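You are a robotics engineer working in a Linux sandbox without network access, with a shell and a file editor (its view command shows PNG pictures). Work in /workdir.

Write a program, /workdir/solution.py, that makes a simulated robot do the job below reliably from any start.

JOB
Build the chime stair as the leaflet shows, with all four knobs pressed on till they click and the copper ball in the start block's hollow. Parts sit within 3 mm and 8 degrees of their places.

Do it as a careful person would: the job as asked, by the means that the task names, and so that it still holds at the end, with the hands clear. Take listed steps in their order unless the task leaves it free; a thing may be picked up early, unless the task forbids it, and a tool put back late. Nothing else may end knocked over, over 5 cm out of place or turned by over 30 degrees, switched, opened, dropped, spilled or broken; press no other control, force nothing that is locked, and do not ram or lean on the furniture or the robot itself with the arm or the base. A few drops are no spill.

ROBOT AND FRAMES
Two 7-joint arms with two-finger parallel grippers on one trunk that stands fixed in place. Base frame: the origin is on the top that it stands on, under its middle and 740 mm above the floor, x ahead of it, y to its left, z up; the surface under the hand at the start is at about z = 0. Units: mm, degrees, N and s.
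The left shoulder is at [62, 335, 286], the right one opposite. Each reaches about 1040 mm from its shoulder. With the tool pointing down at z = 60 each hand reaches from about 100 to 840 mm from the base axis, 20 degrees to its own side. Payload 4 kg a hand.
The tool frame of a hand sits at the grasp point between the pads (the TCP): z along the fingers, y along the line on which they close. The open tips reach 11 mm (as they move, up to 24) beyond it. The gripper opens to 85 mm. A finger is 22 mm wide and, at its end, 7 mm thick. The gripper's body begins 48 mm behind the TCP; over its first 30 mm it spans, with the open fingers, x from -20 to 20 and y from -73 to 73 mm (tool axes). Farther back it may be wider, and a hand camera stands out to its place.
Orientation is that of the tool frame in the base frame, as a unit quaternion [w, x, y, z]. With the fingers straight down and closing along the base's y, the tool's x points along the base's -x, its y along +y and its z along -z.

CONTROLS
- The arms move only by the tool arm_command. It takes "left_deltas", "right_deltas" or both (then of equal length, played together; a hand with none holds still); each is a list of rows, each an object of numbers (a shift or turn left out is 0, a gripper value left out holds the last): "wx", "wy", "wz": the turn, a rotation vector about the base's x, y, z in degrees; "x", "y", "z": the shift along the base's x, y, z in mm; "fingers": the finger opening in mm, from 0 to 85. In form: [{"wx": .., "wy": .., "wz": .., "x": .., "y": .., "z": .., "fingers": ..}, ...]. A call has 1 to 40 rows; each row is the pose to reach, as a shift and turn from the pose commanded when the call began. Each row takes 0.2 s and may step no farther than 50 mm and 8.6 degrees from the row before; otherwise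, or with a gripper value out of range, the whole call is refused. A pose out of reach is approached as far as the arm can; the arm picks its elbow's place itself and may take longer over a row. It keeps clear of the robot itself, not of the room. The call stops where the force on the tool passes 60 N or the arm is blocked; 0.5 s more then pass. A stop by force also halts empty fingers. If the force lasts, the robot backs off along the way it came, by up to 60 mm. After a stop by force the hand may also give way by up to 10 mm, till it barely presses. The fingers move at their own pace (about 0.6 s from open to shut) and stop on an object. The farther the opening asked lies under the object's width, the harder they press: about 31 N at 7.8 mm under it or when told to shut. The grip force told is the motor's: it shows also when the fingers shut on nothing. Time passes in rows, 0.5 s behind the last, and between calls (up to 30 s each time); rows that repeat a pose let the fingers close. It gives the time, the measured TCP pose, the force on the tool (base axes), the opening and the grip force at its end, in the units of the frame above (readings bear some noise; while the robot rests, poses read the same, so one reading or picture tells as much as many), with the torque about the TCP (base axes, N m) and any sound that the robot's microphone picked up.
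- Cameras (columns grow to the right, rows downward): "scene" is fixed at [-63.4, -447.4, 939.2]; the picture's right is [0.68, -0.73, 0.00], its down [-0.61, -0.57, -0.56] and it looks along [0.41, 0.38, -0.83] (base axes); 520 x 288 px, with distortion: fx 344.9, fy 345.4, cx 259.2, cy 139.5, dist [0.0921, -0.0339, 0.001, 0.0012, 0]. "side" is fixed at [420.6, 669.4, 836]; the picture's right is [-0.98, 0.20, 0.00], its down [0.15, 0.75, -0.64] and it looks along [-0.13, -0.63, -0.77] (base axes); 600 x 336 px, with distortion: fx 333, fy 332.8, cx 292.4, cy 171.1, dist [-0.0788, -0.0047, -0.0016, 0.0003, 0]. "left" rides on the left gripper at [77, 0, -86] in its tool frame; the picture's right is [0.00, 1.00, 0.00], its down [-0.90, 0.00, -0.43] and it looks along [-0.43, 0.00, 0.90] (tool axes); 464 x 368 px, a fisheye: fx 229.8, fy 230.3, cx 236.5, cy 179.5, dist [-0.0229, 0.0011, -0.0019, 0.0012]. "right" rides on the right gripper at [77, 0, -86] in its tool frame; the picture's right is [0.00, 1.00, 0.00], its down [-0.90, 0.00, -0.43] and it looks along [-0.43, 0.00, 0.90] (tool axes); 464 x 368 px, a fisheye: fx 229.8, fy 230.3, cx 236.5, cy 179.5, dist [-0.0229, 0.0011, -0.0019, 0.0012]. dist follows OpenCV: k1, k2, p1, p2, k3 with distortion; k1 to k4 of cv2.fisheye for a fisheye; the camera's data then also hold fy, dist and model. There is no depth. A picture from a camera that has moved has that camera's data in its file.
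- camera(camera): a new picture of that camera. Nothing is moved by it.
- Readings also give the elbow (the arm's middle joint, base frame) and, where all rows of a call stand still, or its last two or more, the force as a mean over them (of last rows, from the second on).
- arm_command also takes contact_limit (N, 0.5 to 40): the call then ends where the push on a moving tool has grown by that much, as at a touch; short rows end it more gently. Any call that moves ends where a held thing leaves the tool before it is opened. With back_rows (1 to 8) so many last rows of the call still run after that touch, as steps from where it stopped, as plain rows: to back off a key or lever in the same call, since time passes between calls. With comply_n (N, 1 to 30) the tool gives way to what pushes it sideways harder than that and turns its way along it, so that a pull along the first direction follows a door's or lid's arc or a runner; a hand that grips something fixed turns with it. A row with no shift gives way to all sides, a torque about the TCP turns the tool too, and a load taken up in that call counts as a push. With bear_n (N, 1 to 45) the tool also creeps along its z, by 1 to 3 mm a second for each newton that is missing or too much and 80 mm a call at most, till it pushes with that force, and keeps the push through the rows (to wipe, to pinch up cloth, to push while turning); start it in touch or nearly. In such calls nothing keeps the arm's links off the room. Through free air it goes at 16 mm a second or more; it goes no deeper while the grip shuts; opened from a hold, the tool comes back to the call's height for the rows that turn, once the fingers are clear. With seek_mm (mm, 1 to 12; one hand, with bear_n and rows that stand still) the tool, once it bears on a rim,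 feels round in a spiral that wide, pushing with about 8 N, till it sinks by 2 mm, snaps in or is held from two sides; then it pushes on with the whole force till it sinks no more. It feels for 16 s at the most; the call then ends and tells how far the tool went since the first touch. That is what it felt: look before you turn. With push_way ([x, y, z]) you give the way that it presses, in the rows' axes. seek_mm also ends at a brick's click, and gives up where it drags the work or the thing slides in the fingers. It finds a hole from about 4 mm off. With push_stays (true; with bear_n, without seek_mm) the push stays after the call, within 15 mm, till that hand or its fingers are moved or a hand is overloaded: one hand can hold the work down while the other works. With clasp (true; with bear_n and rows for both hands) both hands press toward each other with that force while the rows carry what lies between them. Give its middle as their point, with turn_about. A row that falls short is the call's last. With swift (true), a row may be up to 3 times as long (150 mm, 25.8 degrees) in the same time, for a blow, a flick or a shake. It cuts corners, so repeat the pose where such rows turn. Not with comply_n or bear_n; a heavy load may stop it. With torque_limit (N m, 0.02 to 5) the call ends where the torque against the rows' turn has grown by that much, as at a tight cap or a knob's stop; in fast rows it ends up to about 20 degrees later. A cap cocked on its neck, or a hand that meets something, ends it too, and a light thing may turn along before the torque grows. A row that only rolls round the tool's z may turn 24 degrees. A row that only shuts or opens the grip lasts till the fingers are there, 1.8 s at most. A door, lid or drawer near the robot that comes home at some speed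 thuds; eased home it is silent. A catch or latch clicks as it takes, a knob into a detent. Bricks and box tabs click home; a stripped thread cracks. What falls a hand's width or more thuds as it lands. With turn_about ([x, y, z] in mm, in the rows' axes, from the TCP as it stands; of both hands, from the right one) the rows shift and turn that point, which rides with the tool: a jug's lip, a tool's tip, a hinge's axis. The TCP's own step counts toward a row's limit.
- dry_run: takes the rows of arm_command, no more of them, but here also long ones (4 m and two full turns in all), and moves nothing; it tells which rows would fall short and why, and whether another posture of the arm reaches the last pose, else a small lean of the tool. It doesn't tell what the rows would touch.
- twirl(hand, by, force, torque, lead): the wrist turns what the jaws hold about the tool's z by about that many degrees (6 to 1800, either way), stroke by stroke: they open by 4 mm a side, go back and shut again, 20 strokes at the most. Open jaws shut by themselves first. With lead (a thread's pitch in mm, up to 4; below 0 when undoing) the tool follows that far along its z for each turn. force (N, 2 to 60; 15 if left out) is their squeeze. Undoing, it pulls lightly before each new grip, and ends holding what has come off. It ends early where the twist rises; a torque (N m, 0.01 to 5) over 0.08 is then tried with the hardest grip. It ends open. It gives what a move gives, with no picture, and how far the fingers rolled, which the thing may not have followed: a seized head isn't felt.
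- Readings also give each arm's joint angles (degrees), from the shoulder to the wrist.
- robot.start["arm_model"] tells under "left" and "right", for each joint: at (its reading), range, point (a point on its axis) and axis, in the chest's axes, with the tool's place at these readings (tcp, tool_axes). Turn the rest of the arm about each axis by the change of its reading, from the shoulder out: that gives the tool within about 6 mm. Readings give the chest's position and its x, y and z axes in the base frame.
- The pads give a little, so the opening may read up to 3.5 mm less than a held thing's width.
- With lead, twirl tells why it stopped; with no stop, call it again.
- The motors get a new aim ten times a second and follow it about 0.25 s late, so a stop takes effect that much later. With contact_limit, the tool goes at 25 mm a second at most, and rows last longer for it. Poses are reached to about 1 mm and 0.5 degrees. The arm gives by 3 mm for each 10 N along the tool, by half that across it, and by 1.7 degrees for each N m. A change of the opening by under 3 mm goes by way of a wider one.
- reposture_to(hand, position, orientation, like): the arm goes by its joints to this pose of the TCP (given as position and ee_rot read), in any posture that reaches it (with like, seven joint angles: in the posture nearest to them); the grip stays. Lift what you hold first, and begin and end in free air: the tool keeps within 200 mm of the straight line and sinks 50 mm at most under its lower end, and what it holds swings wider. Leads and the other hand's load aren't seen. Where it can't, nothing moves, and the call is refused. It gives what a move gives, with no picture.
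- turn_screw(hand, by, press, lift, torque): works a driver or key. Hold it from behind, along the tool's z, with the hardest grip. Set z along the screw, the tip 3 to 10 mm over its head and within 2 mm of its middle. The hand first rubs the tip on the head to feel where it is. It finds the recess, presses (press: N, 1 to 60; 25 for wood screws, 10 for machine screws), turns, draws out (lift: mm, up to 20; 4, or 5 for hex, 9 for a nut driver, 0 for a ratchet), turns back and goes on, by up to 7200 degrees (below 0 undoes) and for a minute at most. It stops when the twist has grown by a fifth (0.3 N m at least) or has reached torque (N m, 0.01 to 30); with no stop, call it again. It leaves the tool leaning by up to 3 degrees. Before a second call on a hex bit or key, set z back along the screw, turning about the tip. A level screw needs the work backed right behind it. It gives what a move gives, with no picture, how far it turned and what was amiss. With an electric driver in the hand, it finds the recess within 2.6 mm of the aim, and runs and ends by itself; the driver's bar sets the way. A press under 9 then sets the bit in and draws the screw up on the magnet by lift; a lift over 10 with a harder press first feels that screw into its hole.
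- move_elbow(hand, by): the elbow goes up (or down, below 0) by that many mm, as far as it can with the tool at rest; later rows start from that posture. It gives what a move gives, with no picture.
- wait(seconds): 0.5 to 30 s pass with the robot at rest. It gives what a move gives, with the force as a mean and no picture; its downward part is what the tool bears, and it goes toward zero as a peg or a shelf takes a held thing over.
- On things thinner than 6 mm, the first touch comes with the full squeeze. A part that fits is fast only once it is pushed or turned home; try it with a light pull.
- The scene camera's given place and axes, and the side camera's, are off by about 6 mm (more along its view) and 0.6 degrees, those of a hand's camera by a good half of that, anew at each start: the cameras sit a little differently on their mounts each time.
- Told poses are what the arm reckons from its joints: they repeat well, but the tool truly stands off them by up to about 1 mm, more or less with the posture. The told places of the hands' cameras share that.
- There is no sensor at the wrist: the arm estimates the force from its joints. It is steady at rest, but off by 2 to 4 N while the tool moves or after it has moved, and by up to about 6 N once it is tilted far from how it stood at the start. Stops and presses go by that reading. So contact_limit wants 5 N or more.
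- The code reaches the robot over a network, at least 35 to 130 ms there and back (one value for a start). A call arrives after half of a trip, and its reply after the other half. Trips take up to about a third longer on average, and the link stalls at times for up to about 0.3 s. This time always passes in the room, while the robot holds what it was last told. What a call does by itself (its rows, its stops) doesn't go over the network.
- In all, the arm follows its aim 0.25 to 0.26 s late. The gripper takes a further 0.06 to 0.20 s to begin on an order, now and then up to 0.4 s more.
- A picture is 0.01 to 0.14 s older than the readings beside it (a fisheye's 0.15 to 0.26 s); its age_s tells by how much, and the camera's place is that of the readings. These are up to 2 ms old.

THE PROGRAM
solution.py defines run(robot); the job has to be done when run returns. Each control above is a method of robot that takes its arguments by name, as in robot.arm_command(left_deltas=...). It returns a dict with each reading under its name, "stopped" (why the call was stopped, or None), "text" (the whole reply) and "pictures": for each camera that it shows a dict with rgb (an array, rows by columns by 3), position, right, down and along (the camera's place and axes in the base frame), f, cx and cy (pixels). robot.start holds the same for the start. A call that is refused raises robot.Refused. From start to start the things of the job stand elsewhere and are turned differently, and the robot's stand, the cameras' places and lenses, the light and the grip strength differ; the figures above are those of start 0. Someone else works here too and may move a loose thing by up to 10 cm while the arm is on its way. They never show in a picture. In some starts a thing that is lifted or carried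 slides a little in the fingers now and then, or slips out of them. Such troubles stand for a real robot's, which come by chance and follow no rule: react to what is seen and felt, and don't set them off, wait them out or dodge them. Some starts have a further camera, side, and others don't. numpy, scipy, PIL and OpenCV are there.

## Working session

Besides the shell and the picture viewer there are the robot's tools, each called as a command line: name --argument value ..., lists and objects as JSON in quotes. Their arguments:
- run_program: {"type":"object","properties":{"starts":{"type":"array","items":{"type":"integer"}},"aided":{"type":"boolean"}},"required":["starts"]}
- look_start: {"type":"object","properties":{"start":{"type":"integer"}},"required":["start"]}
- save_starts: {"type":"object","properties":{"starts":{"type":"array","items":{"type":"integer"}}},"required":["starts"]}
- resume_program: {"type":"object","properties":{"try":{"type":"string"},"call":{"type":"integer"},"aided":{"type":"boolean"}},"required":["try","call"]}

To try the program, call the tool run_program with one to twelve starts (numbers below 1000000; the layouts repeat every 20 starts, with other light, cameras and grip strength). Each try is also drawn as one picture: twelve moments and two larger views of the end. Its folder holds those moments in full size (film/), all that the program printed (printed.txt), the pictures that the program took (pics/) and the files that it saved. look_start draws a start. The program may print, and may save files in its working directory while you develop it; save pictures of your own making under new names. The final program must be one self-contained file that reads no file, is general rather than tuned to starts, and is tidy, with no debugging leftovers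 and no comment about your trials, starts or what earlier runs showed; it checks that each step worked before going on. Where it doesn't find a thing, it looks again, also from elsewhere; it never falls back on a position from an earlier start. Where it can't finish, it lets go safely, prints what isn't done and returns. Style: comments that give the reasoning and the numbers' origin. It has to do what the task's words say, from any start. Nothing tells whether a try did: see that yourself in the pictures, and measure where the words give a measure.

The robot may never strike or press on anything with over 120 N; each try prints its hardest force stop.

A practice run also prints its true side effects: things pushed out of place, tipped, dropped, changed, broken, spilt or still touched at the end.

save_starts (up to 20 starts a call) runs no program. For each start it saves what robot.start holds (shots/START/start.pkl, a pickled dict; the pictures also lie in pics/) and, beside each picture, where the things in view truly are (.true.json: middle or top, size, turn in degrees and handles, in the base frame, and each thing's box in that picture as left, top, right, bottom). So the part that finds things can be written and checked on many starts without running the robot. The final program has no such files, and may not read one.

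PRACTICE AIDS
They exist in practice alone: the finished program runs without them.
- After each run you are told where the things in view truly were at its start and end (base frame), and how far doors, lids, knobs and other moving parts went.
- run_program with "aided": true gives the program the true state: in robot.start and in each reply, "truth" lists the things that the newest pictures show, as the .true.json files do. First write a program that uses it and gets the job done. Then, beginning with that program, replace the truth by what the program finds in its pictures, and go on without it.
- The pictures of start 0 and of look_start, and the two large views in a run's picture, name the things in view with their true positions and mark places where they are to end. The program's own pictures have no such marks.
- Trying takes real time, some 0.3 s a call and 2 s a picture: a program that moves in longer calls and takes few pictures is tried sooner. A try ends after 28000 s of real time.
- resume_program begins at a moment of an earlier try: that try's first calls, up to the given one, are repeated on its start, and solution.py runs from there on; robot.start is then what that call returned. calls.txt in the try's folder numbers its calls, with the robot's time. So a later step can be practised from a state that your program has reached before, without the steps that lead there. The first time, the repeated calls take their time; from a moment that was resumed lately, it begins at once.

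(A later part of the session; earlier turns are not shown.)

View /workdir/pics/b.png

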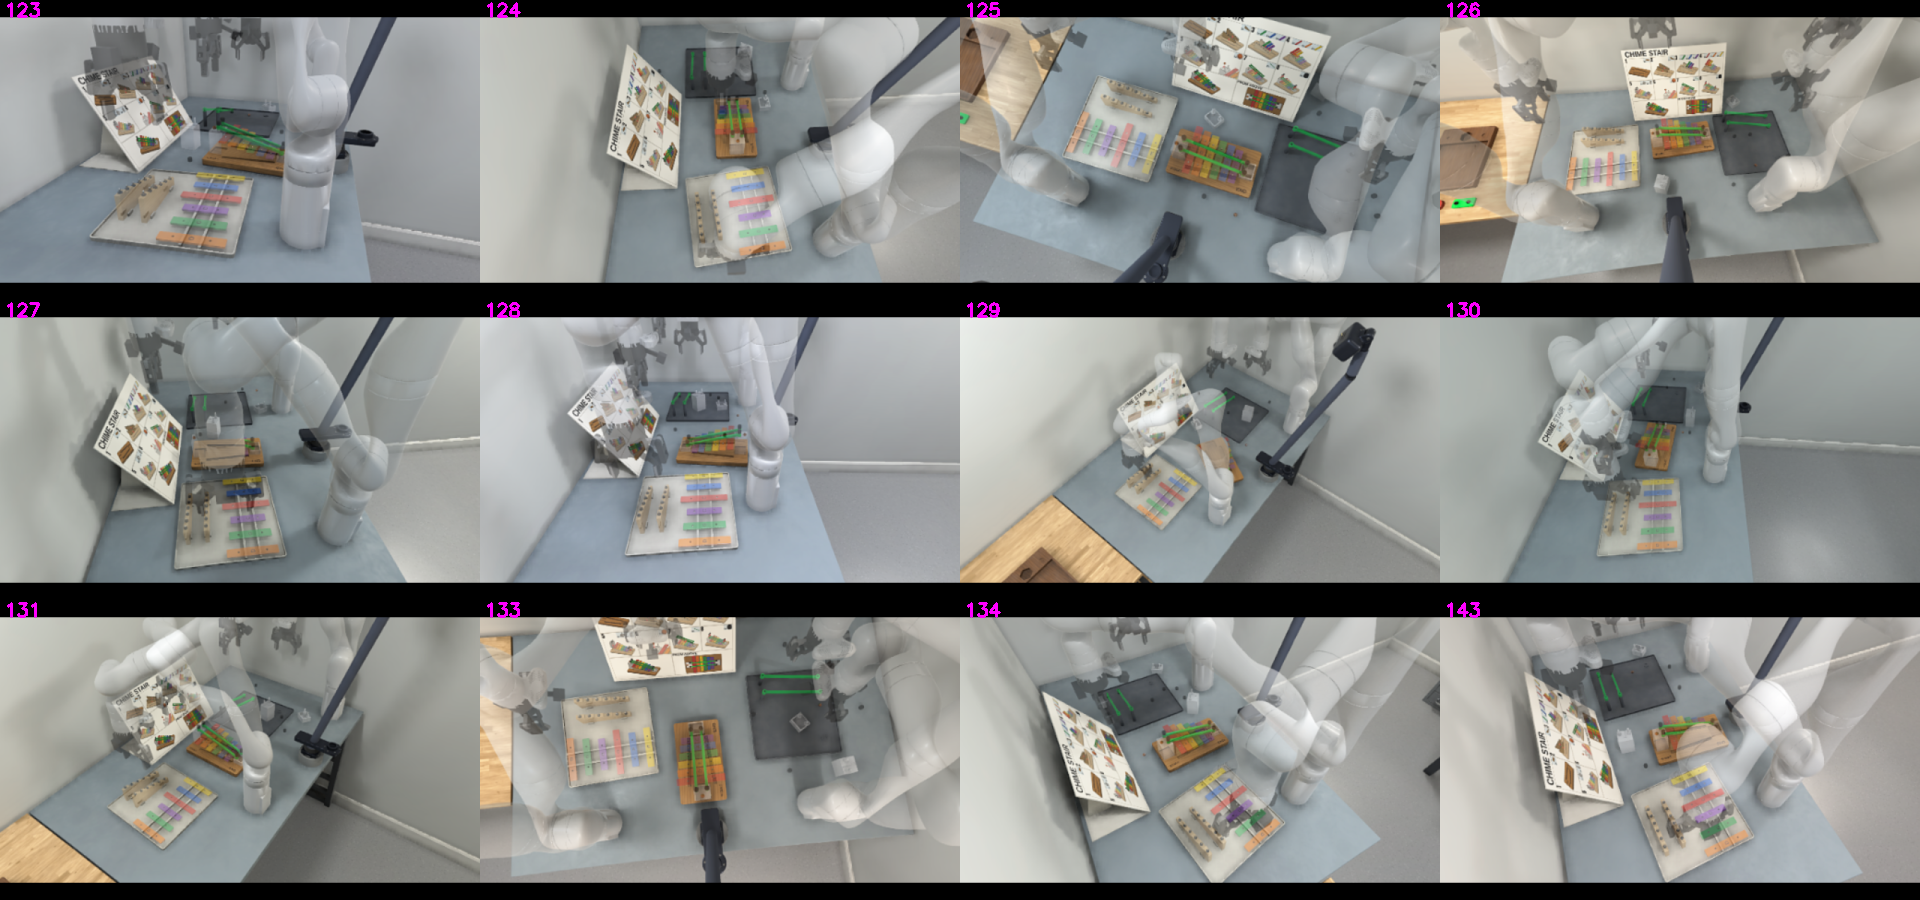

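View /workdir/pics/c.png

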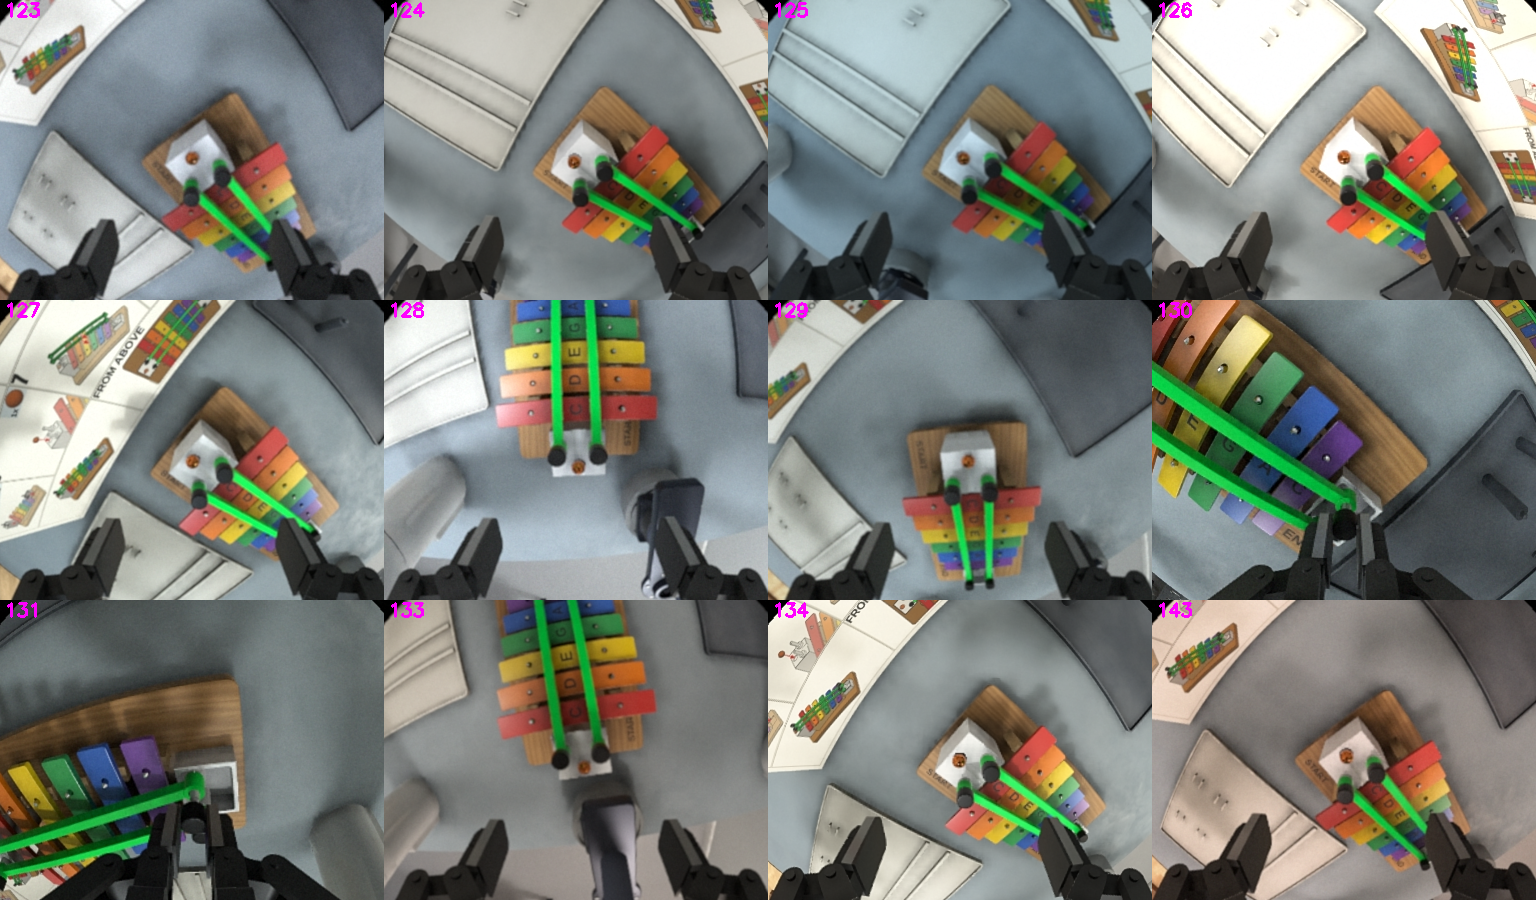

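View /workdir/pics/a.png

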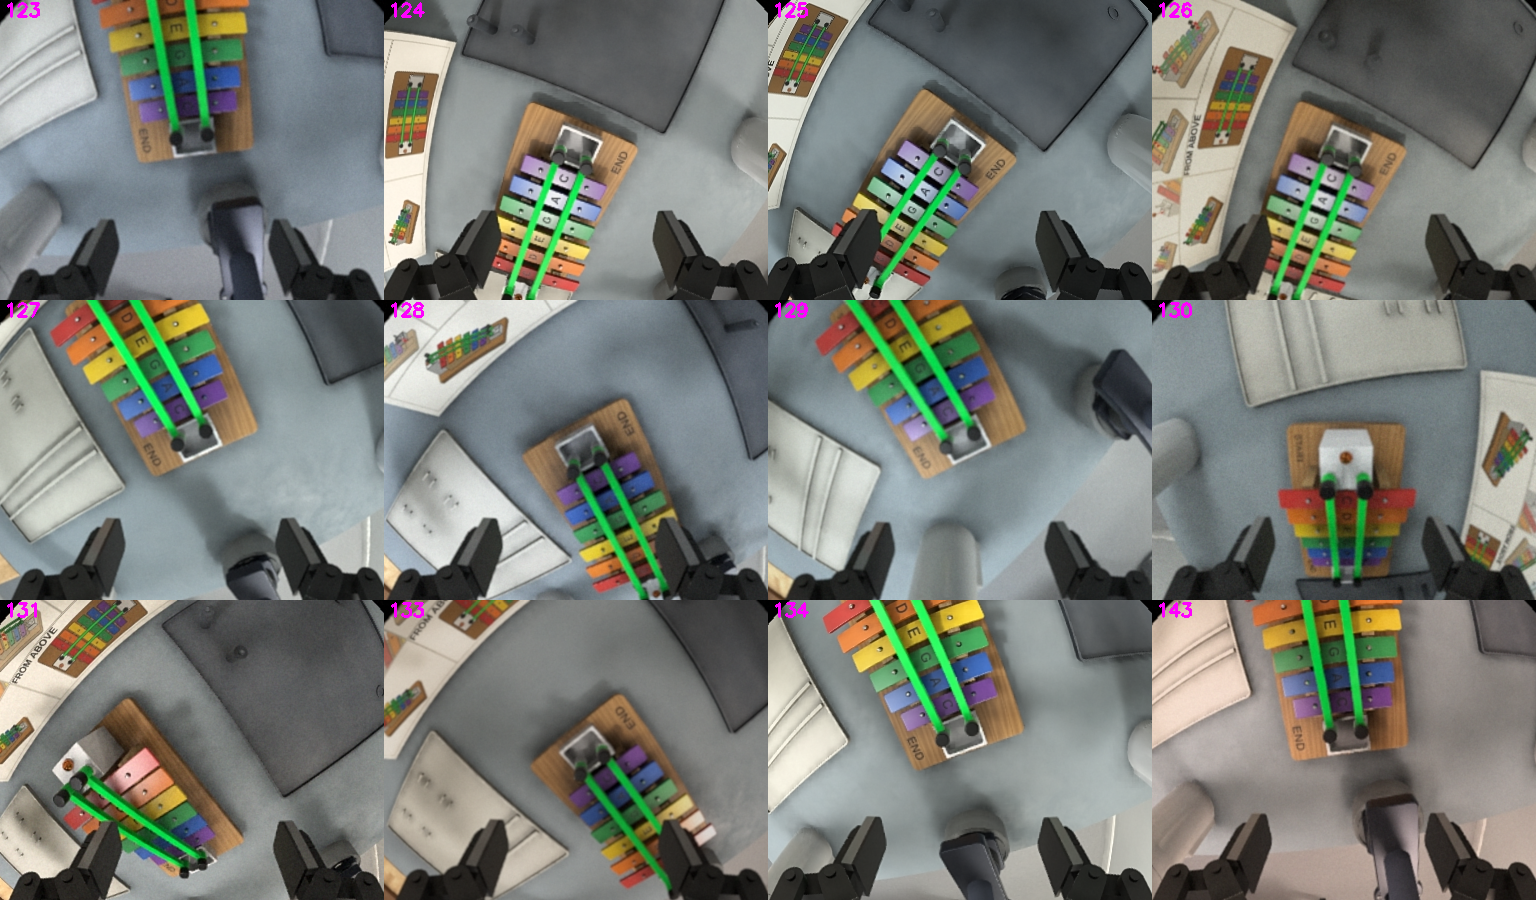

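View /workdir/runs/023_start129/film.png

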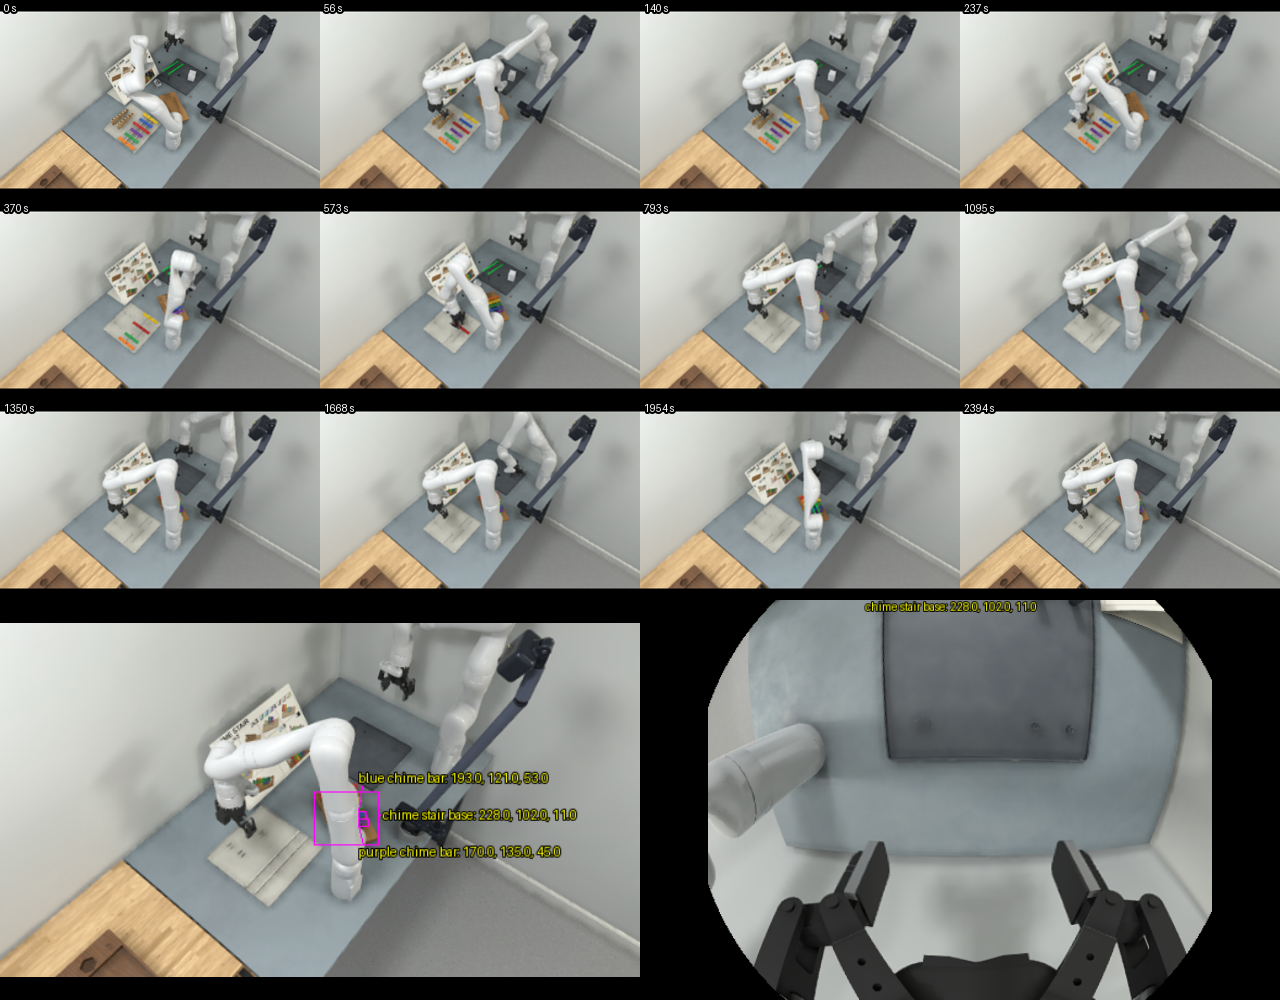

